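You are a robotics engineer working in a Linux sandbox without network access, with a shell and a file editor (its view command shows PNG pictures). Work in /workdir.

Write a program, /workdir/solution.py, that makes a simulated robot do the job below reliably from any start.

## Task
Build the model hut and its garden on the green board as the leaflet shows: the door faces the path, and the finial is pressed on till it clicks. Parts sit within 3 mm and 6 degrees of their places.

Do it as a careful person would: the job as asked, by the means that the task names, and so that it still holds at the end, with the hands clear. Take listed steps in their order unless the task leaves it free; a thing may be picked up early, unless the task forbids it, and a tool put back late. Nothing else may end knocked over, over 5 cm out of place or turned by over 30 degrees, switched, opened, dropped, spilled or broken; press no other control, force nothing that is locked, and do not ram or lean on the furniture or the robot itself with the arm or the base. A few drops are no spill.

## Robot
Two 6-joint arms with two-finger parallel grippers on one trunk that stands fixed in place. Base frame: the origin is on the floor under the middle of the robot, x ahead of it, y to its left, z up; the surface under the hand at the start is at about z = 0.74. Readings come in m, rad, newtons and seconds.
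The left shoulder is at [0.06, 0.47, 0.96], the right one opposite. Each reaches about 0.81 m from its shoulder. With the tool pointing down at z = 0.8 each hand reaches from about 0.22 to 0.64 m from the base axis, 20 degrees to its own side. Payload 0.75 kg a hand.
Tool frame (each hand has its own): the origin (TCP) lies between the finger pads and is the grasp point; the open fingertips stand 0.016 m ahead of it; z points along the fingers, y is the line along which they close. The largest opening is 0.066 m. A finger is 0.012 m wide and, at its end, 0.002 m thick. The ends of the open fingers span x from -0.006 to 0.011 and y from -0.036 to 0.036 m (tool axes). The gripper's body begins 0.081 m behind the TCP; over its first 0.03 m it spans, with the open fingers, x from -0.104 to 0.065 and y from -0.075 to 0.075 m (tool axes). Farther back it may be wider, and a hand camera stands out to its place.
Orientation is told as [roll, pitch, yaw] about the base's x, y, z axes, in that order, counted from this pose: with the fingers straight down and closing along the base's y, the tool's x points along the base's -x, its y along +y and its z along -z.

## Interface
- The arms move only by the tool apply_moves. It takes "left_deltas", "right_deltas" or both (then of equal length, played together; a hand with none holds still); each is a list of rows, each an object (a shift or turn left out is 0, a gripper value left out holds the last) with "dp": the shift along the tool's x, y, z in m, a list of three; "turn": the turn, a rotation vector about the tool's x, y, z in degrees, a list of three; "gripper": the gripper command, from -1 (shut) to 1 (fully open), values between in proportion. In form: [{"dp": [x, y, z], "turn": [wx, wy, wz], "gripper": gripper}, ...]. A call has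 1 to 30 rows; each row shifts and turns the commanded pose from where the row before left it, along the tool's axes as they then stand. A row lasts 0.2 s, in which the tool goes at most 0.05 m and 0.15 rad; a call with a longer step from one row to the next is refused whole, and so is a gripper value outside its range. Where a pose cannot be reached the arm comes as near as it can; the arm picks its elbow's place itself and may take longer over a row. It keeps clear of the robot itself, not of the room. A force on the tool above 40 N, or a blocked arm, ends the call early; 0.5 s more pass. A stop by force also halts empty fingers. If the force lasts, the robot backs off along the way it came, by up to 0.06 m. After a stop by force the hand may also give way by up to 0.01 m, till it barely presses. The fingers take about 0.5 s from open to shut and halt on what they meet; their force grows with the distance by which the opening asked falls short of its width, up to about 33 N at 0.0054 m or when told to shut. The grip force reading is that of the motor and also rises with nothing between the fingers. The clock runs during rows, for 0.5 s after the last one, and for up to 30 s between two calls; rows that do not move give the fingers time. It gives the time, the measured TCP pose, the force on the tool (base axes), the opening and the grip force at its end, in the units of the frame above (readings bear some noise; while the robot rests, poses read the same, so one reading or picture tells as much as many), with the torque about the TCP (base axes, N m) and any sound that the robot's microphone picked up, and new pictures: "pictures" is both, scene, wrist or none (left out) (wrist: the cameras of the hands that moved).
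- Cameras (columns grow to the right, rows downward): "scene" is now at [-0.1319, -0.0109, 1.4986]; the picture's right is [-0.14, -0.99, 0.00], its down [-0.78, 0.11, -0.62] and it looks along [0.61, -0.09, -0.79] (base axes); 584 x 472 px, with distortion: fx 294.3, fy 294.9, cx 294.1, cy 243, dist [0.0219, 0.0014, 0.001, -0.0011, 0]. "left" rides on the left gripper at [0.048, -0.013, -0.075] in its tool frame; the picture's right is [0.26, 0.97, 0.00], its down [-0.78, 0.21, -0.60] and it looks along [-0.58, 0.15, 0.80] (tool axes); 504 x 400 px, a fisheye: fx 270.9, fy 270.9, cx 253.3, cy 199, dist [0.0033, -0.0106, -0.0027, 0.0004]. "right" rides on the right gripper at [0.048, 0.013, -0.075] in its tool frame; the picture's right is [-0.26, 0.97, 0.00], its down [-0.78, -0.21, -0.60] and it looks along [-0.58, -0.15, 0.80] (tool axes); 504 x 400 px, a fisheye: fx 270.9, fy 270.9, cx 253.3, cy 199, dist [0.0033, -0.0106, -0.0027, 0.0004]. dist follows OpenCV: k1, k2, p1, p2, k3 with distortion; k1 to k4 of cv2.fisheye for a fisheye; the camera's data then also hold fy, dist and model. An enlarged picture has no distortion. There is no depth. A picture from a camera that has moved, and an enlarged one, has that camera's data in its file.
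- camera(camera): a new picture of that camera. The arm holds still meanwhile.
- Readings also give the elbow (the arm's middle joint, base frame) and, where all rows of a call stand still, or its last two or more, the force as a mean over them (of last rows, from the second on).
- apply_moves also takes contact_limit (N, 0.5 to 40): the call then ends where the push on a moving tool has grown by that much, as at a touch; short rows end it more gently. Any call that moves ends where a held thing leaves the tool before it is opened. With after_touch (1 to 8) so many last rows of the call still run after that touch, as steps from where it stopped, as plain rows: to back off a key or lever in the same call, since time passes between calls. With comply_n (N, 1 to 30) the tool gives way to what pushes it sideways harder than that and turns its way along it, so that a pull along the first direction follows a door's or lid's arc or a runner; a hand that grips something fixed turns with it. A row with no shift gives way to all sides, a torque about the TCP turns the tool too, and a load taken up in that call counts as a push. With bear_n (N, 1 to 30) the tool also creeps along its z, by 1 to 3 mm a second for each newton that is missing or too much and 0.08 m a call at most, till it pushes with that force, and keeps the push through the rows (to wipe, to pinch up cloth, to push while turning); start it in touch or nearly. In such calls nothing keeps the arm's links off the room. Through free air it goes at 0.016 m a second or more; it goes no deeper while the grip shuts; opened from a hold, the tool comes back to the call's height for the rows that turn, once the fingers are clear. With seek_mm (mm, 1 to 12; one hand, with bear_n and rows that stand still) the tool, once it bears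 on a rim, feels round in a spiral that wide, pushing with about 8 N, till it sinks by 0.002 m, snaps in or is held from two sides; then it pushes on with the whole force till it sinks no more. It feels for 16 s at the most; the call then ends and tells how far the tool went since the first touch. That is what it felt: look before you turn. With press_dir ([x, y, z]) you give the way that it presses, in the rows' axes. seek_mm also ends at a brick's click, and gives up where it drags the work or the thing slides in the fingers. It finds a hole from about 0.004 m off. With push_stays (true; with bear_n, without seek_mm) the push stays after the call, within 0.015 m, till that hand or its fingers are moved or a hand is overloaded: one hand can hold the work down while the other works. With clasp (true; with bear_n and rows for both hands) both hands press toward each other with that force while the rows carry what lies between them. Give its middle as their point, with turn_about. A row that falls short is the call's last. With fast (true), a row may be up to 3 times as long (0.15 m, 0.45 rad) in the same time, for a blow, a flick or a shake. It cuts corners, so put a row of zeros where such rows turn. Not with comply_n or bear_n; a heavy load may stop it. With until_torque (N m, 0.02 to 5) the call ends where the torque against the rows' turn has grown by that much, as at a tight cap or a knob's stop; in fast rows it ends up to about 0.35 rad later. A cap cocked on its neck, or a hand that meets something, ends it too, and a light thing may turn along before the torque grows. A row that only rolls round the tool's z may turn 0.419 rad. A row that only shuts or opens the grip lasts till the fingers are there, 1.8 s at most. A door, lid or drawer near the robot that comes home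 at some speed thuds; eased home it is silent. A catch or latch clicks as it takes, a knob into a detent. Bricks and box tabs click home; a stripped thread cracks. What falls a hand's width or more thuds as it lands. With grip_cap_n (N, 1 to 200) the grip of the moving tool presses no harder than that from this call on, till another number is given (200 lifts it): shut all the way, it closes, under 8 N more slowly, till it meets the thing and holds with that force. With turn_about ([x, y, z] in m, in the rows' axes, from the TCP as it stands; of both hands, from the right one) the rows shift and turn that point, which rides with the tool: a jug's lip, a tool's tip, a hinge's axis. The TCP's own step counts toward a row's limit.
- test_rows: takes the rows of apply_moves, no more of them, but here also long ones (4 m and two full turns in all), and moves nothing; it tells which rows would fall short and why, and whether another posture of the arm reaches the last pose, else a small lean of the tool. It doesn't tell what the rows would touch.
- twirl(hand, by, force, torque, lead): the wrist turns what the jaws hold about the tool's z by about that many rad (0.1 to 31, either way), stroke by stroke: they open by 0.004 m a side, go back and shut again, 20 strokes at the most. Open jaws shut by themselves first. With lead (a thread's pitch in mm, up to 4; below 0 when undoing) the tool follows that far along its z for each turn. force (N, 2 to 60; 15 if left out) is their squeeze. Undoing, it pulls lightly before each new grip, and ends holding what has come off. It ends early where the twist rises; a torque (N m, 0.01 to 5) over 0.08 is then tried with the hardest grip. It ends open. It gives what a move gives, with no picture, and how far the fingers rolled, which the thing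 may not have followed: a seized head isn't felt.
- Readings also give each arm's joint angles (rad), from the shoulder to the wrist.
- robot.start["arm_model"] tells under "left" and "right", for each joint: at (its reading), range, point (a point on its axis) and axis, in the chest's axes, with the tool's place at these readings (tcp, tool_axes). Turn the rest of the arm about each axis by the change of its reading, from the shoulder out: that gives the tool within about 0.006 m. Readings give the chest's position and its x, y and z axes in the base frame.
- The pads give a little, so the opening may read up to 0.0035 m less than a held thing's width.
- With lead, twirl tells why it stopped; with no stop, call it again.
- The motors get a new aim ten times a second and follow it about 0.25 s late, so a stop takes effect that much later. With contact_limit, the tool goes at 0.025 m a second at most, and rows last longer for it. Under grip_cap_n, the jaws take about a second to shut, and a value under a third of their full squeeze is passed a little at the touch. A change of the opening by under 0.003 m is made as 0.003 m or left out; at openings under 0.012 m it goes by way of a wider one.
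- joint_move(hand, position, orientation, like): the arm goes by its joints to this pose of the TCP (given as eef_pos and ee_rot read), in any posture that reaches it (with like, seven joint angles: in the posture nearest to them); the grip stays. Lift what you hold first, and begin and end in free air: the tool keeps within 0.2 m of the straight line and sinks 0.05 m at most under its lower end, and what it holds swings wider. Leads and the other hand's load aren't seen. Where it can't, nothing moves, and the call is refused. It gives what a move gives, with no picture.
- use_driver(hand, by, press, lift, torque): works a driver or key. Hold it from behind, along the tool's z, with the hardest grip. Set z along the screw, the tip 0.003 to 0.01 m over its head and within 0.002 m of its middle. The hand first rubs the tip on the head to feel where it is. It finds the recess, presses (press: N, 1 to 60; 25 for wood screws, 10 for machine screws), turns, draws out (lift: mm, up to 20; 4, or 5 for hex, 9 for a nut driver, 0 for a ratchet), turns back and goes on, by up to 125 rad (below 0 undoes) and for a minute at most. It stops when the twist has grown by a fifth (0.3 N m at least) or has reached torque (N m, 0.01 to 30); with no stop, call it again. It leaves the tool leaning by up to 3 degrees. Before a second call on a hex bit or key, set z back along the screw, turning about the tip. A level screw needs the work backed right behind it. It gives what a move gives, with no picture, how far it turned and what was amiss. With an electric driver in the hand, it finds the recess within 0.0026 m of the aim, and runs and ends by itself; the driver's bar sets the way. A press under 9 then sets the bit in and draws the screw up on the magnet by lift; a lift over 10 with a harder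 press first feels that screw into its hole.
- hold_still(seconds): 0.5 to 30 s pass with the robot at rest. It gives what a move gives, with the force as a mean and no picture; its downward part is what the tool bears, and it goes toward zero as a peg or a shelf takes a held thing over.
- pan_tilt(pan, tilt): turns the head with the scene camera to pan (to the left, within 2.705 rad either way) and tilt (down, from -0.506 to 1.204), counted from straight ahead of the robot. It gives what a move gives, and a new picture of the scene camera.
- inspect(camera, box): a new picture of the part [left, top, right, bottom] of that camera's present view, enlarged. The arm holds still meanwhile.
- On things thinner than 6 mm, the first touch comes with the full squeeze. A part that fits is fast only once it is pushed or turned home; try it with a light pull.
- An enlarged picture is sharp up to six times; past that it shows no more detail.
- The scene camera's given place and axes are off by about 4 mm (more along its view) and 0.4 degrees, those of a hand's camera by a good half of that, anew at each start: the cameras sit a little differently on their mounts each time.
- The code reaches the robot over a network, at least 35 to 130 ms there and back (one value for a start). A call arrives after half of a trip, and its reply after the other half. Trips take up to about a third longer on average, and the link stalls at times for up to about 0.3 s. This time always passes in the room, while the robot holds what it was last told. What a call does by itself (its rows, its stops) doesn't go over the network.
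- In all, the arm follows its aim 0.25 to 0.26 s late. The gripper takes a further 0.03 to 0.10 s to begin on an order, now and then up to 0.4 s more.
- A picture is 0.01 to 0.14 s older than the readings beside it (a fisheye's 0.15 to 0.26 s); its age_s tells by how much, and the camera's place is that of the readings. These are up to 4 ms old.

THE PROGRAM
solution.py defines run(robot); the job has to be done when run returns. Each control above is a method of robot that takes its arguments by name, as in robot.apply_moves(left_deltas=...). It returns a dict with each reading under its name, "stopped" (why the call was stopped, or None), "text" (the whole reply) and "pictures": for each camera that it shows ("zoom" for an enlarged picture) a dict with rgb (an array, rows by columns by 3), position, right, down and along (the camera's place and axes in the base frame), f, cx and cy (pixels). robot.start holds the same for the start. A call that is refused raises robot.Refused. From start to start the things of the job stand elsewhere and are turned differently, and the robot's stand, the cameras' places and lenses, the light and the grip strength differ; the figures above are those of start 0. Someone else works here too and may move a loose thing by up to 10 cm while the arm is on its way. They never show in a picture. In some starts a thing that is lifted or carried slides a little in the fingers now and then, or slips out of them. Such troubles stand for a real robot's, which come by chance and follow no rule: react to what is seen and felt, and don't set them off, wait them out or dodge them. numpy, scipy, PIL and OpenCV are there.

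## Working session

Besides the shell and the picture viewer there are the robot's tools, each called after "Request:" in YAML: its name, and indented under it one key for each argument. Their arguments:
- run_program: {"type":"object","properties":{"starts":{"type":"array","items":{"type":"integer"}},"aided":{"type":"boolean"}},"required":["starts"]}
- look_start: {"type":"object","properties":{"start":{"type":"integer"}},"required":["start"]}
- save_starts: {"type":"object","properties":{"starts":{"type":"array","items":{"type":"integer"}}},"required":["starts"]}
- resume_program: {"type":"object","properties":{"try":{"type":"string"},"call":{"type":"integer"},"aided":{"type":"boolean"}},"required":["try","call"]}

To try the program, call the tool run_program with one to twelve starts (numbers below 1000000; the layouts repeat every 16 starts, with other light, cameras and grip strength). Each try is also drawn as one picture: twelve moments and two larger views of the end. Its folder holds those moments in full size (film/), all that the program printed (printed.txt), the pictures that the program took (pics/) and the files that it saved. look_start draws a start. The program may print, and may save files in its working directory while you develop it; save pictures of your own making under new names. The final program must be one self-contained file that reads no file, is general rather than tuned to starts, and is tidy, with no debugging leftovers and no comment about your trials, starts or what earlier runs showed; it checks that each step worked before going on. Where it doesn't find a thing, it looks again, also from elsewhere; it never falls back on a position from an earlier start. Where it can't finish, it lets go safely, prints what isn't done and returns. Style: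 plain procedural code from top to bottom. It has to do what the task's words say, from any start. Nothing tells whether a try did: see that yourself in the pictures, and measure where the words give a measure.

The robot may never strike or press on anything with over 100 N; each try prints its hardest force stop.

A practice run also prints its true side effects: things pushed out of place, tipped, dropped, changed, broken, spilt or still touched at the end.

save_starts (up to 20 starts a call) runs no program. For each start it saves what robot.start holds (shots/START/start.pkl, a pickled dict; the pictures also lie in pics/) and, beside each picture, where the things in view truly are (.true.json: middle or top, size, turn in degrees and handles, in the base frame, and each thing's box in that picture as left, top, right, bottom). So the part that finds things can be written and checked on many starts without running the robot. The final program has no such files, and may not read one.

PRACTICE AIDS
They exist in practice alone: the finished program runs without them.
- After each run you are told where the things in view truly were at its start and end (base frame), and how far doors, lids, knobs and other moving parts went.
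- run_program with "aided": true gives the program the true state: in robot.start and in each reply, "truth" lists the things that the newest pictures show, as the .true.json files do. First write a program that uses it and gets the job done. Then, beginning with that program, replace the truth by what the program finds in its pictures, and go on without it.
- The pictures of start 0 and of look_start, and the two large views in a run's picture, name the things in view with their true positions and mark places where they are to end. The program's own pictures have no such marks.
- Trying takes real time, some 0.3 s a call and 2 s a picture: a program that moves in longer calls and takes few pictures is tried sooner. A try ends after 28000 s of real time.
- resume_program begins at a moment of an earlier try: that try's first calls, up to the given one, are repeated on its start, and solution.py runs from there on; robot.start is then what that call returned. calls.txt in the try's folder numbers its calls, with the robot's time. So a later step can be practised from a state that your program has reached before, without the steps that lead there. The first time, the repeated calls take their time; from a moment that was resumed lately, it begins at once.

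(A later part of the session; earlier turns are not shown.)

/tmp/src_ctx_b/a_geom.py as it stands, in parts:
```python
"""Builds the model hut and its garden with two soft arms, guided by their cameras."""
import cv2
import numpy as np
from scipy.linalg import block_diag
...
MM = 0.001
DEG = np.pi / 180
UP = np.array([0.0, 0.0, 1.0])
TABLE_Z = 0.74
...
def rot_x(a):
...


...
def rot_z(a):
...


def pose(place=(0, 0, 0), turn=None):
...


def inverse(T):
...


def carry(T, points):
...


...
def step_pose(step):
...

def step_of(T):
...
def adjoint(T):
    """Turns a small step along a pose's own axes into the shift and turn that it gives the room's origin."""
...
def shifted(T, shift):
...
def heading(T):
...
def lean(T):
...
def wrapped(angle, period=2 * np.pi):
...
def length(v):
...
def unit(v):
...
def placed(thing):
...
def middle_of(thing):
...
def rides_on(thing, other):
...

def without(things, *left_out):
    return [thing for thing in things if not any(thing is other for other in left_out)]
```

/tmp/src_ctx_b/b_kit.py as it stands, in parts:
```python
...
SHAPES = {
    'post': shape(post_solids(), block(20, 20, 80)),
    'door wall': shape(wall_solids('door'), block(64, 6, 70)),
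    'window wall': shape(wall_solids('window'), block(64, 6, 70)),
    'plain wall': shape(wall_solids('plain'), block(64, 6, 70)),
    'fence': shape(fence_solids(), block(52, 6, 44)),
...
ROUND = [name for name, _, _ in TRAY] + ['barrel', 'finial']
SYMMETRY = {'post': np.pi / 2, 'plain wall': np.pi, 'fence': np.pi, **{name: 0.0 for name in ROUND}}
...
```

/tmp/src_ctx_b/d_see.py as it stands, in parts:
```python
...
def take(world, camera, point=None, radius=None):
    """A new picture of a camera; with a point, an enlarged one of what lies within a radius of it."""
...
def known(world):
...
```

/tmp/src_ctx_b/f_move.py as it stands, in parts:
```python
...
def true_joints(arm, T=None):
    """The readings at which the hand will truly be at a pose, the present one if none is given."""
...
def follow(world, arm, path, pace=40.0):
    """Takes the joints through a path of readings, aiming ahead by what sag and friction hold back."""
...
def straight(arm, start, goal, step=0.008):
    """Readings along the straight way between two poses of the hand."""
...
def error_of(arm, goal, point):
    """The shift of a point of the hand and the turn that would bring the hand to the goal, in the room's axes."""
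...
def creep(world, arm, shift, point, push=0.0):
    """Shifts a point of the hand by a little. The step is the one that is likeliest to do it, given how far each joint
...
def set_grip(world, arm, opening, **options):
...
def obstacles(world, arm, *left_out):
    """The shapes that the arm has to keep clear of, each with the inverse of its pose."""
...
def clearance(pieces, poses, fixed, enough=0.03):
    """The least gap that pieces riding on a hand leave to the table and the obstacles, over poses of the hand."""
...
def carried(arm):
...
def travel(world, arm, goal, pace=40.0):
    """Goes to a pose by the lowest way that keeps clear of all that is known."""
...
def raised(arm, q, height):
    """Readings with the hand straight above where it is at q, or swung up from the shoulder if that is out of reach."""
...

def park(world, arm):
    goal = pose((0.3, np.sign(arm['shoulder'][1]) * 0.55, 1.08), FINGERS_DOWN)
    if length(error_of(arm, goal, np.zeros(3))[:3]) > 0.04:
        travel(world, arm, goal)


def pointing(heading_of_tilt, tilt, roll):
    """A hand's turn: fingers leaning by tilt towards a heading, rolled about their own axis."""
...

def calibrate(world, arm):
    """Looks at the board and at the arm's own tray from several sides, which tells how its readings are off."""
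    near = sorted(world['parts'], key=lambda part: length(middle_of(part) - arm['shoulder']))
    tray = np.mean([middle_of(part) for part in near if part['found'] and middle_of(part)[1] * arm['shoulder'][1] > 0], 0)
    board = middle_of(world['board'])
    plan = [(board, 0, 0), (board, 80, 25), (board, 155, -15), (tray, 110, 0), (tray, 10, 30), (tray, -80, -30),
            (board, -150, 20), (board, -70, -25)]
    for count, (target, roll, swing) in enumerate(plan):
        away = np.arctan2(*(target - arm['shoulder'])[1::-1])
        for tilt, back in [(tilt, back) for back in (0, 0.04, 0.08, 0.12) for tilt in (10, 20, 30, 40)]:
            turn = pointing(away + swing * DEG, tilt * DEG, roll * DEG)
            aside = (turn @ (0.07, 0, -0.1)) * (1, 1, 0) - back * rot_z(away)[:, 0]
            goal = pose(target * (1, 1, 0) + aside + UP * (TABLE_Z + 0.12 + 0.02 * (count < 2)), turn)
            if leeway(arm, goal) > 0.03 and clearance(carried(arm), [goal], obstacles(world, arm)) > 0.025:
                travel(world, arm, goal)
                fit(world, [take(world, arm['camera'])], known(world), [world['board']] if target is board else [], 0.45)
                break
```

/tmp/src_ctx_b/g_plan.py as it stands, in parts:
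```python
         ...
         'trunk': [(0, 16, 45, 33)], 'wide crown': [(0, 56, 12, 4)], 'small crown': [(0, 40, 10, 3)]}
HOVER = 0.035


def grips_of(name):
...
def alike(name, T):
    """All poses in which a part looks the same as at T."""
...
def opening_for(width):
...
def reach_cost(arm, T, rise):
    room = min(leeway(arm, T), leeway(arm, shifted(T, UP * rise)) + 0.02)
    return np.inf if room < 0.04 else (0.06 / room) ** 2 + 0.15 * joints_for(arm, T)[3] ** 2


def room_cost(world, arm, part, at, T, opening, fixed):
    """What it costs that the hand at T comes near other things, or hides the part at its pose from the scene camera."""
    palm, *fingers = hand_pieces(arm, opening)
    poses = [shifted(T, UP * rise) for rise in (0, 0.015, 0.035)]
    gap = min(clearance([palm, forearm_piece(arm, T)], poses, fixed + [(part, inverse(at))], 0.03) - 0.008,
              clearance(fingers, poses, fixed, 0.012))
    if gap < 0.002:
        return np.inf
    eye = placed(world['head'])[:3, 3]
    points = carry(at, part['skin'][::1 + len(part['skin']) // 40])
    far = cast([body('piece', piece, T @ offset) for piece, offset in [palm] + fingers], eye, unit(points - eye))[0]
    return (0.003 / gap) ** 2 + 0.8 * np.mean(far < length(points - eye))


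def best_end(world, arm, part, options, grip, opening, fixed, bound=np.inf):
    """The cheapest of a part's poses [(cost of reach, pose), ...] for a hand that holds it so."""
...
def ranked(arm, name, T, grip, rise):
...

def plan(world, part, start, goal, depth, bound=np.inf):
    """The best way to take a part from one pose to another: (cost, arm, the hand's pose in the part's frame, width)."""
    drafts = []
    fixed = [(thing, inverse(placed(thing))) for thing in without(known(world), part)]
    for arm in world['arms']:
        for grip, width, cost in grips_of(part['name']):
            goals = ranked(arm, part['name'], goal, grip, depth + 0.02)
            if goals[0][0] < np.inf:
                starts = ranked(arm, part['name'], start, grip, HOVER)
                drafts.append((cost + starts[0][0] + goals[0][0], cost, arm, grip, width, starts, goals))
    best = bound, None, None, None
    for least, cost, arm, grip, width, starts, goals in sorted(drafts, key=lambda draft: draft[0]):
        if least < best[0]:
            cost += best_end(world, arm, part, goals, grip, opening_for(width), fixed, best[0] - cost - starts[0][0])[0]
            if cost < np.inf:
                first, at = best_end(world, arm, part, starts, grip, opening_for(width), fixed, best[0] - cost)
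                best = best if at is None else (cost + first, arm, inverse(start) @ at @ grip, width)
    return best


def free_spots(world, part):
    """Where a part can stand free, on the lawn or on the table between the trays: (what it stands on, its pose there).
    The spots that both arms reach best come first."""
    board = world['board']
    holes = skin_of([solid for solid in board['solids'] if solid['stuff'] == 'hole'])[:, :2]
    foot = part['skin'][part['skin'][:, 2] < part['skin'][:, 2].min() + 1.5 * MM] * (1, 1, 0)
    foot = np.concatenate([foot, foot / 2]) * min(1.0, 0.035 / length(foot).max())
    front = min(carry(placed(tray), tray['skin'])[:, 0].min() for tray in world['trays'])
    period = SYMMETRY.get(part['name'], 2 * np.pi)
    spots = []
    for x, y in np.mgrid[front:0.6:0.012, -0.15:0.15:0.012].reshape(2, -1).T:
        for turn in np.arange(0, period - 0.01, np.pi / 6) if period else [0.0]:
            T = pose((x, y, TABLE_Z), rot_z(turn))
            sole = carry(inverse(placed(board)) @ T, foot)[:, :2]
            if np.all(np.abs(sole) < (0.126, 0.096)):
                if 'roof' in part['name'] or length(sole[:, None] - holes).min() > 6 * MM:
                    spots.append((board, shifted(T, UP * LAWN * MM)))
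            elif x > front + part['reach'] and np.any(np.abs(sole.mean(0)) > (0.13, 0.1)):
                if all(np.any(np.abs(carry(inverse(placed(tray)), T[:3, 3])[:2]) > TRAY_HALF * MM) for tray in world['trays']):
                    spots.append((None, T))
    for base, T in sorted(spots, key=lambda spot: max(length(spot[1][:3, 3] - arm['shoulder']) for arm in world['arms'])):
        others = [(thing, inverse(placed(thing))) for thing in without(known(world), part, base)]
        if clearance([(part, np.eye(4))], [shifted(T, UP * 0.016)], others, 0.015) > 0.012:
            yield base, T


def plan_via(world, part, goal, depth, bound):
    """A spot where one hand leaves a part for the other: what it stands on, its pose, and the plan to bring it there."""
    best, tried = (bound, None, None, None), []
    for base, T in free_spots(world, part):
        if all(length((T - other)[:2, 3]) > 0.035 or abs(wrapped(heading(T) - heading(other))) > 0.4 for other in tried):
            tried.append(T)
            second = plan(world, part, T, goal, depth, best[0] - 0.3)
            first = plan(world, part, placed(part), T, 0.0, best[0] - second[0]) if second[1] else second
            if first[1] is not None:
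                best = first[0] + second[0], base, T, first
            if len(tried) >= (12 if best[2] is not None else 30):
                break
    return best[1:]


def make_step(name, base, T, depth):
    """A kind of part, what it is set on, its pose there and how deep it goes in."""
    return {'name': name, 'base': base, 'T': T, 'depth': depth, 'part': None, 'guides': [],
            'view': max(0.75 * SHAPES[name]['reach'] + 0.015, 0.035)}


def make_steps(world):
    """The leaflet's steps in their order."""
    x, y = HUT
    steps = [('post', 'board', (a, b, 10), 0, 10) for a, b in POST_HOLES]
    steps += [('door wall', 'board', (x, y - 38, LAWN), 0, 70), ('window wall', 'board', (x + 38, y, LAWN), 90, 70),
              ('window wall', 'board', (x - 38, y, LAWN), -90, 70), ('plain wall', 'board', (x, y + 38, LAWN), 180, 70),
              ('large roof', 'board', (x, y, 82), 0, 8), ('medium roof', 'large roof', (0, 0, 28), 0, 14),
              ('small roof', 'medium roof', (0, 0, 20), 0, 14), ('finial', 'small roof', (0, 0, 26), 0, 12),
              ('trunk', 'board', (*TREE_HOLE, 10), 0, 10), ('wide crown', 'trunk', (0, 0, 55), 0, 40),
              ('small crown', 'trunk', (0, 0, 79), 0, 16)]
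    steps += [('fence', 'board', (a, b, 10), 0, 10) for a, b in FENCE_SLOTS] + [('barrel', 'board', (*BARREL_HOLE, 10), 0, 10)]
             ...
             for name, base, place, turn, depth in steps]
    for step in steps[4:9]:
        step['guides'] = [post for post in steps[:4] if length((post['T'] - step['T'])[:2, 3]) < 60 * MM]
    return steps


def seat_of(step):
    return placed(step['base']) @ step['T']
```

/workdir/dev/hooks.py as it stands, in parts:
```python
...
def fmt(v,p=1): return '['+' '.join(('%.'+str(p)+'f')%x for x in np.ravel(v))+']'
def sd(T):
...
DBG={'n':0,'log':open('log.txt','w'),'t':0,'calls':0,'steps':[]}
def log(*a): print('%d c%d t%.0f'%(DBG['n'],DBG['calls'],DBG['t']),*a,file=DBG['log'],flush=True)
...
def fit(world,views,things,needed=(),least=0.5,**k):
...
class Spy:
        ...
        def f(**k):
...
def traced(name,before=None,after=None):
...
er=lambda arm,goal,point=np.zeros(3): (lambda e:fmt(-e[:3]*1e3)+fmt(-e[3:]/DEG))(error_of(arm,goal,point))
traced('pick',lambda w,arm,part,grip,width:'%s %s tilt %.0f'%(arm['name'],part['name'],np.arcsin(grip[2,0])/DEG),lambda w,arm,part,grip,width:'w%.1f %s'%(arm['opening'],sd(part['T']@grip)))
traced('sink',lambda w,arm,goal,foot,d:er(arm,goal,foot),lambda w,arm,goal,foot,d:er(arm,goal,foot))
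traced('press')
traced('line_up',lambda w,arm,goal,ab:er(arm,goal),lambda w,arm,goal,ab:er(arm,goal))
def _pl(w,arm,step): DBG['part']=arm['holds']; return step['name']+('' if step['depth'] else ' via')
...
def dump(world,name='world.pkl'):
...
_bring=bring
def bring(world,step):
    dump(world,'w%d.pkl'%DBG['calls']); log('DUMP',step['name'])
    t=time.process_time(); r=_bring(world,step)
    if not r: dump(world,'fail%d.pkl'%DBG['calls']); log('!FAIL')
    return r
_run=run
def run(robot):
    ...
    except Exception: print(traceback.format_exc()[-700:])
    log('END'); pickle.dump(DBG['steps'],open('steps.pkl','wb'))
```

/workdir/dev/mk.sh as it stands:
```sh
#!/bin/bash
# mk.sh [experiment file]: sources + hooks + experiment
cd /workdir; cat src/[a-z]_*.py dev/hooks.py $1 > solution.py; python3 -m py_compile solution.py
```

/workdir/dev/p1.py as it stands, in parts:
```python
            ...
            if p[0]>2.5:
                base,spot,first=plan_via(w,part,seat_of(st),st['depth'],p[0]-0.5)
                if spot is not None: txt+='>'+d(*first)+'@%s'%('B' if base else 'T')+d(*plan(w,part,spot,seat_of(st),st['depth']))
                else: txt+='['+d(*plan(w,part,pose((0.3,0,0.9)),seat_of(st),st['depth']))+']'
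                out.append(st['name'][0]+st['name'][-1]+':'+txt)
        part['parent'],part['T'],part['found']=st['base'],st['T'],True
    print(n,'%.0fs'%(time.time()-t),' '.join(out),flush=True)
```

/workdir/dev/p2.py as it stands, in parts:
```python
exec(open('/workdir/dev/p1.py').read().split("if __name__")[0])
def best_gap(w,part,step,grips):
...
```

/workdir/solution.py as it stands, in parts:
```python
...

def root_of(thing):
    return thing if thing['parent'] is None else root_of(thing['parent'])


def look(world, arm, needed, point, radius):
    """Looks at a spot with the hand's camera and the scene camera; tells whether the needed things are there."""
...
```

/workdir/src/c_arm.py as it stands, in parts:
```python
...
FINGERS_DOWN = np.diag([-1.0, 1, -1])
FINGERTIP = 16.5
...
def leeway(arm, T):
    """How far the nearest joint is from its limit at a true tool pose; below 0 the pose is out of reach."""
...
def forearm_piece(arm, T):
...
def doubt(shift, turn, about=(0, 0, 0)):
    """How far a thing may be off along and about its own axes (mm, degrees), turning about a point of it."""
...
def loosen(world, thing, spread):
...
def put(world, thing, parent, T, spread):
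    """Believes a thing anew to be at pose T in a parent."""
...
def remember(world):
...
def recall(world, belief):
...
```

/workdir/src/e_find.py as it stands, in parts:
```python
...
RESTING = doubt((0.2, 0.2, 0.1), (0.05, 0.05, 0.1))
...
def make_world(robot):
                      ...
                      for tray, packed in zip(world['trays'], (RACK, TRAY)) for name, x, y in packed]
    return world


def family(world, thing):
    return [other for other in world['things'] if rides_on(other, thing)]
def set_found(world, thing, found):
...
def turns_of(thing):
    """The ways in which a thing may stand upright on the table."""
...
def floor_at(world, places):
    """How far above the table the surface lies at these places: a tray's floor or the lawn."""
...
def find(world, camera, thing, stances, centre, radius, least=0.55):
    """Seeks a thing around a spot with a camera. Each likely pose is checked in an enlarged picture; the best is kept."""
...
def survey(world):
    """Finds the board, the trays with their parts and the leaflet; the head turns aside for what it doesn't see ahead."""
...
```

```bash
cd /workdir; python3 - <<'E'
def sub(path,a,b):
    s=open(path).read(); assert s.count(a)==1,(path,a,s.count(a)); open(path,'w').write(s.replace(a,b))
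# --- f_move: peer
s=open('src/f_move.py').read()
i=s.index('def calibrate')
s=s[:i]+'''def peer(world, arm, target, roll, swing, height):
    """Takes a hand to where its camera looks at a spot on the table; tells whether it found such a place."""
    park(world, other_arm(world, arm))
    away = np.arctan2(*(target - arm['shoulder'])[1::-1])
    for rise, back, tilt in product((height, height + 0.06, height + 0.13), (0, 0.04, 0.08, 0.12), (10, 20, 30, 40)):
        turn = pointing(away + swing * DEG, tilt * DEG, roll * DEG)
        aside = turn @ (0.55 * rise, 0, -0.8 * rise) - back * rot_z(away)[:, 0]
        goal = pose((target + aside) * (1, 1, 0) + UP * (TABLE_Z + rise), turn)
        if leeway(arm, goal) > 0.03 and clearance(carried(arm), [goal], obstacles(world, arm)) > 0.025:
            return travel(world, arm, goal)
    return False


def calibrate(world, arm):
    """Looks at the board and at the arm's own tray from several sides, which tells how its readings are off."""
    board = middle_of(world['board'])
    tray = np.mean([middle_of(part) for part in world['parts'] if middle_of(part)[1] * arm['shoulder'][1] > 0] or [board], 0)
    for target, roll, swing, height in ((board, 0, 0, 0.14), (board, 80, 25, 0.14), (board, 155, -15, 0.12), (tray, 110, 0, 0.12),
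                                        (tray, 10, 30, 0.12), (tray, -80, -30, 0.12), (board, -150, 20, 0.12), (board, -70, -25, 0.12)):
        if peer(world, arm, target, roll, swing, height):
            fit(world, [take(world, arm['camera'])], known(world), [world['board']] if target is board else [], 0.45)
'''
s=s.replace('''def park(world, arm):''','''def other_arm(world, arm):
    return without(world['arms'], arm)[0]


def park(world, arm):''')
open('src/f_move.py','w').write(s)
sub('src/a_geom.py','import cv2\n','from itertools import product\n\nimport cv2\n')
sub('src/a_geom.py','''def without(''','''def root_of(thing):
    return thing if thing['parent'] is None else root_of(thing['parent'])


def without(''')
# --- plan
sub('src/g_plan.py',"    return np.inf if room < 0.04 else (0.06 / room) ** 2","    return np.inf if room < 0.003 else (0.06 / room) ** 2")
sub('src/g_plan.py','''    gap = min(clearance([palm, forearm_piece(arm, T)], poses, fixed + [(part, inverse(at))], 0.03) - 0.008,
              clearance(fingers, poses, fixed, 0.012))
    if gap < 0.002:
''','''    gap = min(0.35 * clearance([palm, forearm_piece(arm, T)], poses, fixed + [(part, inverse(at))], 0.035) - 0.0005,
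              clearance(fingers, poses, fixed, 0.012))
    if gap < 0.0003:
''')
s=open('src/g_plan.py').read()
s=s.replace('def plan(world, part, start, goal, depth, bound=np.inf):','def plan(world, part, start, goal, depth, bound=HARDEST):')
s=s.replace('HOVER = 0.035\n','HOVER = 0.035\nEASY, HARDEST = 2.5, 20.0  # costs of a plan\n')
s=s.replace('''    """Where a part can stand free, on the lawn or on the table between the trays: (what it stands on, its pose there).
    The spots that both arms reach best come first."""''','''    """The poses in which a part can stand free, on the lawn or on the table between the trays.
    Those that both arms reach best come first."""''')
s=s.replace('            yield base, T\n','            yield T\n')
i=s.index('def plan_via'); j=s.index('def make_steps')
s=s[:i]+'''def plan_via(world, part, goal, depth, bound):
    """A spot where a part is left to be taken anew, by the other hand as a rule, and the plan to bring it there."""
    best, tried = (bound, None, None), []
    for T in free_spots(world, part):
        if all(length((T - other)[:2, 3]) > 0.035 or abs(wrapped(heading(T) - heading(other))) > 0.4 for other in tried):
            tried.append(T)
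            second = plan(world, part, T, goal, depth, best[0] - 0.3)
            first = plan(world, part, placed(part), T, 0.0, best[0] - second[0]) if second[1] else second
            if first[1] is not None:
                best = first[0] + second[0], T, first
            if len(tried) >= (12 if best[1] is not None else 30):
                break
    return best[1:]


def make_step(name, base, T, depth):
    """A kind of part, what it is set on, its pose there and how deep it goes in.
    Its home is where it belongs on the board or tray, wherever the parts under it have got to."""
    return {'name': name, 'base': base, 'T': T, 'home': T, 'depth': depth, 'part': None, 'guides': [], 'failures': 0,
            'view': max(0.75 * SHAPES[name]['reach'] + 0.015, 0.035)}


def stand_at(world, part, T):
    return make_step(part['name'], world['board'], inverse(placed(world['board'])) @ T, 0.0)


'''+s[j:]
s=s.replace('''    for step in steps[4:9]:
        step['guides'] = [post for post in steps[:4] if length((post['T'] - step['T'])[:2, 3]) < 60 * MM]
''','''    for step in steps[4:9]:
        step['guides'] = [post for post in steps[:4] if length((post['T'] - step['T'])[:2, 3]) < 60 * MM]
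    for step, below in product(steps, steps):
        if step['base']['name'] == below['name']:
            step['home'] = below['home'] @ step['T']
''')
s+='''

def home_of(step):
    return placed(root_of(step['base'])) @ step['home']
'''
open('src/g_plan.py','w').write(s)
sub('src/e_find.py','''    return world


def family''','''    for part in world['parts']:
        part['sunk'] = 0.0 if part['name'] in without(ROUND, 'trunk') else 0.013
        part['packed'] = make_step(part['name'], part['parent'], part['T'], part['sunk'])
    return world


def family''')
sub('src/e_find.py',"0.0 if part['name'] in without(ROUND, 'trunk') else 0.013","0.0 if part['name'] in ROUND and part['name'] != 'trunk' else 0.013")
E
cat > src/h_handle.py <<'E'


# ---------------------------------------------------------------- looking from close by

def shaken(world, thing, shift, turn):
    """Allows for a thing having slid on what it stands on (mm, degrees)."""
    loosen(world, thing, adjoint(pose(turn=placed(thing)[:3, :3].T)) @ doubt((shift, shift, 0.0), (0.0, 0.0, turn)))


def slid(world, arm, shift, turn):
    """Allows for the held part having slid between the pads (mm, degrees)."""
    part = arm['holds']
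    loosen(world, part, adjoint(inverse(part['T'])) @ doubt(shift * np.array([1, 0.1, 1]), turn * np.array([0.15, 1, 0.15])))


def seat(world, step, part):
    """Believes a part to be in its seat, give or take the play that it has there."""
    play = {'large roof': 1.3}.get(part['name'], 0.5)
    put(world, part, step['base'], step['T'], doubt((play, play, 0.8), 0.3 if 'roof' in part['name'] else 1.0))


def jostled(world, step):
    """Allows for what a touch at this step's seat does to the board and to the parts nearby."""
    shaken(world, root_of(step['base']), 1.0, 0.3)
    for other in world['steps']:
        if other['part'] is not None and length((home_of(other) - home_of(step))[:2, 3]) < 60 * MM:
            seat(world, other, other['part'])


def look(world, arm, part, base, point, radius):
    """Looks at a spot with the hand's camera and the scene camera; tells whether the part and the base are there.
    While they match the pictures poorly, they are sought again as if they had moved farther."""
    views = [take(world, arm['camera']), take(world, arm['camera'], point, radius), take(world, world['head'], point, 0.14)]
    needed = without([part, base], None)
    start = remember(world)
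    best = 0.0, start
    for more in (0.0, 3.0, 8.0):
        recall(world, start)
        if part is arm['holds']:
            slid(world, arm, more, 2 * more)
        else:
            loosen(world, part, doubt(more * np.array([1, 1, 0.5]), more * np.array([0.5, 0.5, 1])))
        if base is not None:
            shaken(world, root_of(base), more, more / 3)
        if fit(world, views, known(world), needed):
            score = min(thing['share'] for thing in needed) - 0.018 * more
            best = (score, remember(world)) if score > best[0] else best
        if best[0] > 0.75:
            break
    recall(world, best[1])
    return best[1] is not start


def look_at(world, arm, part, base=None):
    return look(world, arm, part, base, middle_of(part), part['reach'] + 0.015)


# ---------------------------------------------------------------- fine moves

def glide(world, arm, goal, point, above, pace=4.0):
    """Creeps up or down till a point of the hand is a height above where the goal has it, keeping over the goal."""
    for _ in range(4 + int(abs(error_of(arm, goal, point)[2] + above) / (pace * MM))):
        shift = error_of(arm, goal, point)[:3] + UP * above
        if abs(shift[2]) < (0.7 + 0.1 * above / MM) * MM:
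            break
        shift[2] = np.clip(shift[2], -pace * MM, pace * MM)
        if not creep(world, arm, shift, point):
            return False
    return True


def trim(world, arm, goal, point):
    """Creeps sideways till a point of the hand is over where the goal has it."""
    for _ in range(4):
        shift = error_of(arm, goal, point)[:3] * (1, 1, 0)
        if length(shift) < 0.8 * MM or not creep(world, arm, shift, point):
            break


def lined_up(arm, goal):
    error = error_of(arm, goal, np.zeros(3))
    return length(error[3:]) < 1.5 * DEG and length(error[:2]) < 4 * MM


def line_up(world, arm, goal, above):
    """Brings the hand over the goal. It comes from higher up and a little rolled, so that all joints are under way."""
    over = shifted(goal, UP * above)
    if not lined_up(arm, goal):
        height = max(placed(arm['hand'])[2, 3] - over[2, 3], 4 * MM)
        if not follow(world, arm, straight(arm, placed(arm['hand']), shifted(over, UP * height)), 15.0):
            return False
    before = shifted(over, UP * 5 * MM) @ pose(turn=rot_z(1.5 * DEG))
    return follow(world, arm, straight(arm, placed(arm['hand']), before) + [None, true_joints(arm, over)], 10.0)


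def rise(world, arm, height):
    T = placed(arm['hand'])
    return follow(world, arm, straight(arm, T, shifted(T, UP * height)), 15.0)


# ---------------------------------------------------------------- taking a part

def holding(arm):
    return arm['holds'] is not None and abs(arm['opening'] - arm['width'] + 1) < 3


def grasp(world, arm, part, grip, width):
    """Closes the hand on a part, if that is found about where it was believed to be."""
    arm['width'], centre, planned = width, np.zeros(3), placed(part) @ grip
    park(world, other_arm(world, arm))
    if not (set_grip(world, arm, opening_for(width)) and travel(world, arm, shifted(planned, UP * (HOVER + 0.01)))):
        return False
    shaken(world, root_of(part), 1.0, 0.3)
    if not (look_at(world, arm, part) and length((placed(part) @ grip - planned)[:3, 3]) < 12 * MM
            and line_up(world, arm, placed(part) @ grip, 0.014) and look_at(world, arm, part)):
        return False
    goal = placed(part) @ grip
    if not glide(world, arm, goal, centre, 0.0, 5.0):
        return False
    for _ in range(3):
        error = error_of(arm, goal, centre)[:3]
        if abs(error @ goal[:3, 1]) > 0.6 * MM or length(error) > 1.8 * MM:
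            creep(world, arm, error, centre)
    set_grip(world, arm, 0.0)
    if abs(arm['opening'] - width + 1) > 3:
        return False
    shaken(world, root_of(part), 2.0, 0.7)
    off = step_of(inverse(placed(arm['hand'])) @ placed(part) @ grip) * (1, 0, 1, 0, 1, 0)
    put(world, part, arm['hand'], step_pose(off) @ inverse(grip), adjoint(grip) @ doubt((1.2, 0.3, 1.2), (0.4, 1.5, 0.6)))
    arm['holds'] = part
    return True


def lift(world, arm):
    """Draws the held part straight up out of whatever it stands in."""
    part = arm['holds']
    return (glide(world, arm, placed(arm['hand']), part['T'][:3, 3], part['sunk'] + 0.007, 5.0) and rise(world, arm, 0.017)
            and holding(arm) and look_at(world, arm, part))


# ---------------------------------------------------------------- setting a part in its place

def mouth_of(step):
    """The part's pose where it begins to enter. Posts that guide it count as they really stand."""
    T = shifted(seat_of(step), UP * step['depth'])
    if not step['guides']:
        return T
    due = np.array([T[:3, 3] + 0.79 * (seat_of(guide) - T)[:3, 3] * (1, 1, 0) for guide in step['guides']])
    off = np.array([carry(placed(guide['part']) @ inverse(seat_of(guide)), point) for guide, point in zip(step['guides'], due)]) - due
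    arms = due - due.mean(0)
    turn = np.cross(arms, off)[:, 2].sum() / (arms ** 2).sum()
    return pose(T[:3, 3] + off.mean(0), rot_z(turn) @ T[:3, :3])


PUSHES = (0.0, 1.0, 2.5, 2.5, 2.5, 4.0)


def sink(world, arm, mouth, home, foot, depth):
    """Comes down softly on the mouth and goes on towards home, pressing a little harder while the part doesn't move.
    It ends just short of the bottom, for a push on that would drag the work sideways. Gives the way that is left."""
    for _ in range(10):
        shift = error_of(arm, mouth, foot)[:3]
        if shift[2] > -1.5 * MM:
            break
        shift[2] = -3 * MM if shift[2] < -7 * MM else -2 * MM if shift[2] < -5 * MM or length(shift[:2]) < 0.8 * MM else -MM
        creep(world, arm, shift, foot)
    short, stuck = min(0.2 * depth, 1.4 * MM + 0.03 * depth), 0
    while True:
        shift = error_of(arm, mouth, foot)[:3]
        left, inside = depth - shift[2], shift[2] > 3.5 * MM
        if left < short + 0.8 * MM or stuck >= (1 if left < short + 2 * MM else len(PUSHES)):
            return left
        down = 1.5 * MM if stuck else min(left - short, (6 if inside else 3) * MM)
        aside = (0.7 * error_of(arm, home, foot)[:3] if inside else shift) + rot_z(2.1 * stuck)[:, 0] * 0.7 * MM * (stuck > 2)
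        moved = creep(world, arm, aside * (1, 1, 0) - UP * down, foot, PUSHES[stuck])
        stuck = 0 if moved and error_of(arm, mouth, foot)[2] - shift[2] > 0.7 * MM else stuck + 1


def miss_of(step, part):
    """How far a part's foot is beside its home and above it, and by how much the part is turned or leans."""
    T = inverse(home_of(step)) @ placed(part)
    period = SYMMETRY.get(part['name'], 2 * np.pi)
    return length(T[:2, 3]), T[2, 3], max(lean(T), abs(wrapped(heading(T), period)) if period else 0.0)


def seated(step, part):
    beside, above, turn = miss_of(step, part)
    return beside < (2.6 if step['depth'] else 15) * MM and abs(above) < 3 * MM and turn < 5 * DEG


DITHER = [np.zeros(3)] * 2 + [rot_z(2.4 * k)[:, 0] * 0.35 * np.sqrt(k + 2) * MM for k in range(5)]


def aim(world, arm, step, spin, aside):
    """Holds the part over its mouth and looks at both; tells whether they are seen."""
    part = arm['holds']
    for _ in range(3):
        line_up(world, arm, shifted(mouth_of(step), aside) @ spin @ inverse(part['T']), 0.011)
        shaken(world, root_of(step['base']), 0.4, 0.1)
        slid(world, arm, 0.4, 0.5)
        if not (holding(arm) and look(world, arm, part, step['base'], mouth_of(step)[:3, 3], step['view'])):
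            return False
        if lined_up(arm, mouth_of(step) @ spin @ inverse(part['T'])):
            break
    return True


def insert(world, arm, step, spin):
    """Brings the held part into its seat. If it sticks on the way, it is lifted and tried again a little aside."""
    part, enough = arm['holds'], 3 * MM + min(0.25 * step['depth'], 8 * MM)
    for aside in DITHER:
        if not aim(world, arm, step, spin, aside):
            return False
        hold, foot = spin @ inverse(part['T']), part['T'][:3, 3]
        mouth = shifted(mouth_of(step), aside) @ hold
        left = sink(world, arm, mouth, home_of(step) @ hold, foot, step['depth'])
        jostled(world, step)
        if left < enough and holding(arm):
            slid(world, arm, 1.5, 1.0)
            look_at(world, arm, part)
            if miss_of(step, part)[1] < enough + MM:
                if step['depth']:
                    trim(world, arm, home_of(step) @ spin @ inverse(part['T']), part['T'][:3, 3])
                return holding(arm)
        glide(world, arm, mouth, foot, 0.011, 6.0)
        jostled(world, step)
        slid(world, arm, 2.0, 3.0)
    return False


def release(world, arm, step):
    """Opens the fingers, takes the hand up and looks whether the part and the posts beside it sit as they should."""
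    part, arm['holds'] = arm['holds'], None
    set_grip(world, arm, opening_for(arm['width']))
    rise(world, arm, HOVER)
    jostled(world, step)
    if step['depth']:
        seat(world, step, part)
    else:
        put(world, part, step['base'], inverse(placed(step['base'])) @ placed(part) * 0 + step['T'], doubt((2, 2, 0.3), (0.3, 0.3, 2)))
    part['sunk'] = step['depth']
    return (look_at(world, arm, part, root_of(step['base'])) and seated(step, part)
            and all(miss_of(guide, guide['part'])[2] < 2.5 * DEG for guide in step['guides']))


def spin_for(world, arm, step):
    """Of the ways in which the held part may be turned in its seat, the one that suits the hand best, if any does."""
    part = arm['holds']
    grip = inverse(part['T'])
    options = ranked(arm, part['name'], seat_of(step), grip, step['depth'] + 0.02)
    at = best_end(world, arm, part, options, grip, opening_for(arm['width']), obstacles(world, arm))[1]
    return None if at is None else inverse(seat_of(step)) @ at


def place(world, arm, step):
    """Takes the held part to its place; tells whether it sits there."""
    part, spin = arm['holds'], spin_for(world, arm, step)
    if spin is None or not travel(world, arm, shifted(mouth_of(step), UP * 0.028) @ spin @ inverse(part['T'])):
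        return False
    shaken(world, root_of(step['base']), 1.5, 0.5)
    slid(world, arm, 1.5, 2.0)
    return (holding(arm) and look(world, arm, part, step['base'], mouth_of(step)[:3, 3], step['view'] + 0.02)
            and insert(world, arm, step, spin) and release(world, arm, step))


# ---------------------------------------------------------------- the finial

TIP = UP * FINGERTIP * MM


def plan_press(world, finial):
    """An arm and its hand's pose in the finial's frame, with a fingertip on either shoulder of the cone.
    An arm yields towards its own shoulder when it pushes, so the fingers close along that line and can't slide off."""
    choices = []
    for arm, tilt, at in product(world['arms'], np.radians(np.arange(-28, 29, 4)), alike('finial', placed(finial))):
        between = np.array([0, -4.8 * np.sin(tilt), 28.75 - 7.5 * np.cos(tilt)]) * MM
        T = at @ pose(between, rot_x(tilt) @ FINGERS_DOWN) @ pose(-TIP)
        askew = unit((T[:3, 3] - arm['shoulder'])[:2]) @ T[:2, 0]
        away = length(error_of(arm, T, TIP) * (1, 1, 1, 0.1, 0.1, 0.1))
        choices.append((reach_cost(arm, T, 0.02) + (tilt / 0.3) ** 2 + 6 * askew ** 2 + away, arm, inverse(placed(finial)) @ T))
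    return min(choices, key=lambda choice: choice[0])[1:]


def press(world, step):
    """Presses on the finial, harder and harder, till it clicks."""
    finial = step['part']
    arm, grip = plan_press(world, finial)
    park(world, other_arm(world, arm))
    travel(world, arm, shifted(placed(finial) @ grip, UP * 0.035))
    set_grip(world, arm, 12.0)
    line_up(world, arm, placed(finial) @ grip, 0.018)
    shaken(world, world['board'], 1.0, 0.3)
    if not look(world, arm, finial, world['board'], middle_of(finial), 0.035):
        return
    goal = placed(finial) @ grip
    glide(world, arm, goal, TIP, 0.0015, 3.0)
    trim(world, arm, goal, TIP)
    for push in (2, 6, 10, 14, 18, 22, 26, 30):
        if 'snap' in world['sounds'] or not creep(world, arm, error_of(arm, goal, TIP)[:3] * (1, 1, 0) - UP * MM, TIP, push):
            break
    for push in (push / 2, 1):
        creep(world, arm, error_of(arm, goal, TIP)[:3] * (1, 1, 0), TIP, push)
    glide(world, arm, goal, TIP, 0.012, 6.0)
    rise(world, arm, 0.02)
    set_grip(world, arm, 40.0)
    jostled(world, step)
    look(world, arm, finial, world['board'], middle_of(finial) - UP * 0.03, 0.08)


def centre_roofs(world, step):
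    """The roofs have play on the walls, and the press may have shifted them; they are moved back by the finial."""
    finial = step['part']
    for _ in range(2):
        if max(miss_of(other, other['part'])[0] for other in world['steps'] if other['part'] is not None
               and rides_on(finial, other['part'])) < 1.6 * MM:
            return
        _, arm, grip, width = plan(world, finial, placed(finial), placed(finial), 0.0)
        if arm is None:
            return
        if grasp(world, arm, finial, grip, width):
            look_at(world, arm, finial, world['board'])
            foot = finial['T'][:3, 3]
            trim(world, arm, shifted(placed(arm['hand']), (home_of(step) - placed(finial))[:3, 3]), foot)
            release(world, arm, step)
        else:
            set_grip(world, arm, opening_for(width))
            rise(world, arm, HOVER)
E
python3 - <<'E'
s=open('/workdir/src/h_handle.py').read()
s=s.replace("inverse(placed(step['base'])) @ placed(part) * 0 + step['T']","step['T']").replace("    play = {'large roof': 1.3}.get(part['name'], 0.5)\n    put(world, part, step['base'], step['T'], doubt((play, play, 0.8)","    loose = 1.3 if part['name'] == 'large roof' else 0.5\n    put(world, part, step['base'], step['T'], doubt((loose, loose, 0.8)")
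open('/workdir/src/h_handle.py','w').write(s)
E
cat > src/i_recover.py <<'E'


# ---------------------------------------------------------------- when something isn't where it should be

def confirm(world, camera, thing):
    """Tells whether a camera sees a thing about where it is believed to be."""
    set_found(world, thing, False)
    start = remember(world)
    shaken(world, thing, 2.5, 1.5)
    view = take(world, camera, middle_of(thing), thing['reach'] + 0.02)
    set_found(world, thing, fit(world, [view], known(world) + family(world, thing), [thing], 0.6))
    if not thing['found']:
        recall(world, start)
    return thing['found']


def seek(world, thing):
    """Finds a thing again: around where it was, with the scene camera and from three sides with a hand's, then all over."""
    centre, stances = middle_of(thing) * (1, 1, 0) + UP * (TABLE_Z + 0.02), turns_of(thing)
    arm = min(world['arms'], key=lambda arm: length(centre - arm['shoulder']))
    for roll in (None, 0, 120, -120):
        if roll is None or peer(world, arm, centre, roll, 0, 0.17):
            camera = world['head'] if roll is None else arm['camera']
            if confirm(world, camera, thing) or find(world, camera, thing, stances, centre, 0.12):
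                return True
    park(world, arm)
    spots = [np.array([x, y, centre[2]]) for x in (0.25, 0.45, 0.65) for y in np.arange(-0.6, 0.61, 0.2)]
    return any(find(world, world['head'], thing, stances, spot, 0.15) for spot in sorted(spots, key=lambda spot: length(spot - centre)))


def review(world):
    """Checks the board and all that is built on it. A part that is not in its seat any more counts as still to do."""
    for arm in world['arms']:
        park(world, arm)
    board, built = world['board'], [step for step in world['steps'] if step['part'] is not None]
    for step in built:
        seat(world, step, step['part'])
    if not seek(world, board):
        return
    fit(world, [take(world, world['head'], carry(placed(board), (x, 0, 0.07)), 0.12) for x in (-0.05, 0.07)], known(world))
    for step in [step for step in built if not seated(step, step['part']) or step['part']['count'] > 15 and step['part']['share'] < 0.5]:
        part = step['part']
        arm = min(world['arms'], key=lambda arm: length(middle_of(part) - arm['shoulder']))
        if not any(peer(world, arm, middle_of(part), roll, 0, 0.17) and look_at(world, arm, part, board) and seated(step, part)
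                   for roll in (0, 120, -120)):
            step['part'] = None
            park(world, arm)
            seek(world, part)


def withdraw(world, arm):
    """Takes a hand away after a failure. A part that has slipped out of it is taken to lie below."""
    part = arm['holds']
    if part is not None and not holding(arm):
        T = pose(placed(part)[:3, 3] * (1, 1, 0) + UP * TABLE_Z, rot_z(heading(placed(part))))
        put(world, part, None, shifted(T, UP * floor_at(world, T[None, :3, 3])[0]), RESTING)
        part['found'], part['sunk'], arm['holds'] = False, 0.0, None
    if arm['holds'] is None:
        set_grip(world, arm, opening_for(arm['width']))
    follow(world, arm, [raised(arm, arm['q'], placed(arm['hand'])[2, 3] + height) for height in (0.01, 0.02, 0.04, 0.07)], 15.0)
    park(world, arm)


def set_aside(world, arm):
    """Stands the held part where it was packed or on a free spot, so that the hand is empty."""
    part = arm['holds']
    stands = [part['packed']] + [stand_at(world, part, T) for T in islice(free_spots(world, part), 0, 400, 10)]
    for step in islice((step for step in stands if spin_for(world, arm, step) is not None), 3):
        if place(world, arm, step):
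            return
        withdraw(world, arm)
        if arm['holds'] is None:
            return
E
cat > src/z_run.py <<'E'


# ---------------------------------------------------------------- the job

def next_part(world, name):
    """A part of this kind that isn't built in yet; one that is already out of its tray comes first."""
    used = [step['part'] for step in world['steps']]
    parts = [part for part in without(world['parts'], *used) if part['name'] == name]
    for part in sorted(parts, key=lambda part: (not part['found'], any(part['parent'] is tray for tray in world['trays']))):
        if part['found'] or seek(world, part):
            return part
    return None


def bring(world, step):
    """Moves a part of the step's kind to its seat or, if no hand can do that well, to a spot where it is taken anew."""
    part = next_part(world, step['name'])
    if part is None:
        return False
    target = step
    cost, arm, grip, width = plan(world, part, placed(part), seat_of(step), step['depth'])
    if cost > EASY:
        spot, first = plan_via(world, part, seat_of(step), step['depth'], cost - 0.5)
        if spot is not None:
            target, (cost, arm, grip, width) = stand_at(world, part, spot), first
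    if arm is None:
        return False
    done = grasp(world, arm, part, grip, width) and lift(world, arm) and place(world, arm, target)
    for again in (True, False):
        if not done:
            withdraw(world, arm)
            review(world)
            done = again and holding(arm) and place(world, arm, target)
        if done or arm['holds'] is None:
            break
    if done:
        target['part'] = part
        return True
    if arm['holds'] is not None:
        set_aside(world, arm)
        park(world, arm)
    if arm['holds'] is None:
        seek(world, part)
    return False


def build(world):
    """Does the leaflet's steps in their order, as far as they can be done."""
    while world['board']['found'] and all(arm['holds'] is None for arm in world['arms']):
        if all(step['part'] is not None for step in world['steps']):
            review(world)
        step = next((step for step in world['steps'] if step['part'] is None), None)
        if step is None or step['failures'] >= 6:
            return
        step['failures'] += 0.5 if bring(world, step) else 1
        if step['name'] == 'finial' and step['part'] is not None:
            for _ in range(4):
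                if 'snap' not in world['sounds']:
                    press(world, step)
                    centre_roofs(world, step)


def run(robot):
    world = make_world(robot)
    world['steps'] = make_steps(world)
    for arm in world['arms']:
        park(world, arm)
    if survey(world):
        for arm in world['arms'][::-1]:
            calibrate(world, arm)
        build(world)
    for arm in world['arms']:
        park(world, arm)
    missing = [step['name'] for step in world['steps'] if step['part'] is None]
    if 'snap' not in world['sounds']:
        missing.append('click of the finial')
    print('Not done: ' + ', '.join(missing) if missing else 'The hut and its garden are built.')
E
sed -i 's/^from itertools import product/from itertools import islice, product/' src/a_geom.py
python3 - <<'E'
s=open('/workdir/dev/hooks.py').read()
i=s.index("traced('pick'"); j=s.index("traced('line_up'")
s=s[:i]+'''traced('grasp',lambda w,arm,part,grip,width:'%s %s tilt %.0f'%(arm['name'],part['name'],np.arcsin(grip[2,0])/DEG),lambda w,arm,part,grip,width:'w%.1f %s'%(arm['opening'],sd(part['T']@grip)))
traced('lift')
traced('sink',lambda w,arm,goal,home,foot,d:er(arm,goal,foot),lambda w,arm,goal,home,foot,d:er(arm,goal,foot))
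offs=lambda w,*a:' '.join('%.1f'%(miss_of(s,s['part'])[0]/MM) for s in w['steps'][8:12] if s['part'])
traced('press',offs,lambda w,s:offs(w)+' '+w['sounds'])
traced('centre_roofs',None,offs)
traced('review',None,lambda w:[s['name'] for s in w['steps'] if s['part'] is None][:2])
traced('seek',lambda w,t:t['name']+fmt(placed(t)[:3,3]*1e3,0),lambda w,t:t['name']+sd(placed(t)))
traced('set_aside')
traced('withdraw')
'''+s[j:]
s=s.replace("""    dump(world,'w%d.pkl'%DBG['calls']); log('DUMP',step['name'])
    t=time.process_time(); r=_bring(world,step)
    if not r: dump(world,'fail%d.pkl'%DBG['calls']); log('!FAIL')
""","""    dump(world,'w%d.pkl'%DBG['calls']); log('DUMP',step['name']); DBG['world']=world
    t=time.process_time(); r=_bring(world,step)
    if not r: log('!FAIL')
""")
s=s.replace("log('END');","log('END',*['%s%s'%(x['name'][:2],fmt(np.array(miss_of(x,x['part']))/(MM,MM,DEG))) for x in DBG.get('world',{'steps':[]})['steps'] if x['part']]);")
open('/workdir/dev/hooks.py','w').write(s)
E
cat > dev/s.py <<'E'
import sys,glob,re
full=len(sys.argv)>2
for d in sorted(glob.glob('/workdir/runs/'+sys.argv[1]+'*')):
    rows=[]; cur=None; end=''
    for l in open(d+'/log.txt'):
        w=l.split(); t=' '.join(w[3:])
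        if t.startswith('END'):
            m=re.findall(r'(\w\w)\[(\S+) (\S+) (\S+)\]',t); end=w[2]+' '+' '.join('%s[%s %s %s]'%x for x in m if float(x[1])>1.6 or abs(float(x[2]))>1.6 or float(x[3])>2)
        elif t.startswith('> grasp'):
            cur={'s':'%s %s %s:'%(w[0],w[1],t[8:].replace('left','L').replace('right','R').replace(' tilt ','/')),'odd':False,'low':1,'n':0,'name':t[8:].replace('left ','').replace('right ','')[:2]}; rows.append(cur); fits=[]
        elif cur is None:
            if t.startswith('fit') and 'False' in t: print('  early F',w[0],end='')
        elif t.startswith('< grasp'):
            if w[5]!='True': cur['s']+=' GRASPFAIL '+w[6]; cur['odd']=True
        elif t.startswith('< lift False'): cur['s']+=' LIFTFAIL'; cur['odd']=True
        elif t.startswith('< sink'): cur['s']+=' s%.0f'%(float(w[5])*1e3); cur['n']+=1
        elif t.startswith('< press'): cur['s']+=' press '+' '.join(w[6:]); cur['odd']|='snap' not in t; cur['name']+='P'
        elif t.startswith('> place') and 'via' in t: cur['s']+=' via'; cur['name']+='v'
        elif t.startswith('< place'): cur['s']+=' '+' '.join(w[5:]); cur['odd']|=w[5]!='True'
        elif t.startswith('< seek') and ('board' not in t or 'False' in t) or t.startswith('> set_aside'): cur['s']+=' <%s %s>'%(w[0],t[2:]); cur['odd']=True
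        elif t.startswith('fit'):
            if 'False' in t:
                fits.append(int(w[0]))
                if fits[-3:]==[int(w[0])-2,int(w[0])-1,int(w[0])]: cur['s']+=' F'+w[0]; cur['odd']=True; fits=[]
        elif (t.startswith('REPLY') and 'snap' not in t) or t.startswith('!'): cur['s']+=' {'+t.replace('REPLY ','')[:70]+'}'; cur['odd']=True
    print(d.split('/')[-1][9:],' '.join(r['name']+(str(r['n']) if r['n']!=1 else '') for r in rows),'|',end,open(d+'/printed.txt').read().strip()[:400].replace('The hut and its garden are built.','OK'))
    for r in rows:
        if full or r['odd'] or r['n']>3: print('   ',r['s'][:420])
E
python3 - <<'E'
s=open('/workdir/dev/p1.py').read()
s=s.replace("base,spot,first=plan_via","spot,first=plan_via").replace("'@%s'%('B' if base else 'T')","'@'")
s=s.replace("        part['parent'],part['T'],part['found']=st['base'],st['T'],True\n","""        part['parent'],part['T'],part['found']=st['base'],st['T'],True
        if st['name']=='finial':
            arm,G=plan_press(w,part); T=placed(part)@G; out.append('P:%s%.0f(%.2f)'%(arm['name'][0],np.arccos(-T[2,2])/DEG,leeway(arm,T)))
""")
open('/workdir/dev/p1.py','w').write(s)
E
dev/mk.sh; export OMP_NUM_THREADS=1; (timeout 550 python3 dev/p1.py 0 1 2 3 4 5 6 7 > /tmp/a.txt 2>&1 &  timeout 550 python3 dev/p1.py 8 9 10 11 12 13 14 15 > /tmp/b.txt 2>&1; wait); cat /tmp/a.txt /tmp/b.txt
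```

```text
0 41s pt:l42(2.7)>l6(0.4)@r-18(0.6) wl:l-48(3.4)>l0(0.4)@r-6(0.9) P:r16(0.35) fe:l-36e(2.5)>l-18e(0.6)@r-18e(1.0) bl:XX>l0(0.3)@r-18(1.0)
1 106s P:l4(0.42) tk:XX>r-18(0.3)@l-42(2.4) wn:r-48(10.6)>r6(1.0)@l-24(2.2) sn:r-48(3.3)[l-18(1.1)] fe:XX>l-18e(0.8)@r-18e(1.1) fe:XX>l-12(0.8)@r-12(0.9) bl:XX>l-18(0.4)@r-30(1.4)
2 9s P:l0(0.38)
3 44s P:r4(0.38) fe:l-24(3.0)>l-18e(0.9)@r-12(1.1) bl:XX>l-24(1.4)@r-24(2.5)
4 9s P:l4(0.43)
5 10s P:l12(0.33)
6 10s P:l16(0.22)
7 22s pt:XX>l-12(0.5)@r54(8.3) P:l20(0.20) fe:l-30(14.3)>l-18e(0.5)@r-12(0.7) bl:l-42(9.6)>l-6(0.2)@r-18(0.8)
8 59s P:l0(0.59) tk:XX>r-12(0.3)@l-30(1.9) wn:XX[l-18(0.8)] sn:XX>r-30(2.0)@l-18(2.3) fe:XX>l0(0.8)@r-18e(1.6) fe:XX>l-6(0.8)@r-24(5.7) bl:XX>l30(4.1)@r36(8.9)
9 53s pt:l54(6.5)>l-12(0.4)@r-12(0.3) wl:l-42(4.0)>l0(0.6)@r0(0.4) P:r0(0.57) fe:XX>l-6(0.9)@r-18e(1.4) fe:XX>l-18e(0.7)@r-18(1.2) bl:XX>l-18(0.3)@r-18(0.6)
10 114s dl:XX>l0(0.6)@r-12(0.7) P:l8(0.21) tk:XX>r-18(0.3)@l-30(1.5) wn:XX>r0(1.0)@l-12(1.8) sn:XX>r0(1.3)@l-12(1.7) fe:XX>l6(1.2)@r-12e(1.0) fe:XX[XX] fe:XX[XX] bl:XX[XX]
11 11s P:r12(0.32)
12 16s lf:r-60(8.5)>r-12(0.5)@l-12(0.4) sf:r-60(4.1)>r0(0.4)@l-12(0.4) P:l8(0.39)
13 50s pt:l42(3.3)>l0(0.6)@r-12(0.4) wl:XX>l0(0.5)@r-12(0.5) P:r0(0.31) fe:XX>l-18e(0.6)@r-18e(1.1) bl:XX>l0(0.2)@r-18(1.1)
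14 11s P:l0(0.64)
15 48s P:l0(0.40) tk:XX>r-12(0.4)@l-30(1.4) wn:XX>r0(0.9)@l-18(1.8) sn:XX>r0(1.3)@l-12(1.7) fe:XX[XX] fe:XX[XX] bl:XX[XX]
```

```bash
cd /workdir; python3 - <<'E'
def sub(path,a,b):
    s=open(path).read(); assert s.count(a)==1,(path,a,s.count(a)); open(path,'w').write(s.replace(a,b))
sub('src/i_recover.py','''    for step in [step for step in built if not seated(step, step['part']) or step['part']['count'] > 15 and step['part']['share'] < 0.5]:
''','''    exposed = [step for k, step in enumerate(built)
               if all(length((later['home'] - step['home'])[:2, 3]) > 40 * MM for later in built[k + 1:])]
    for step in [step for step in exposed if not seated(step, step['part']) or step['part']['share'] < 0.5]:
''')
E
dev/mk.sh
```

```text
(no output)
```

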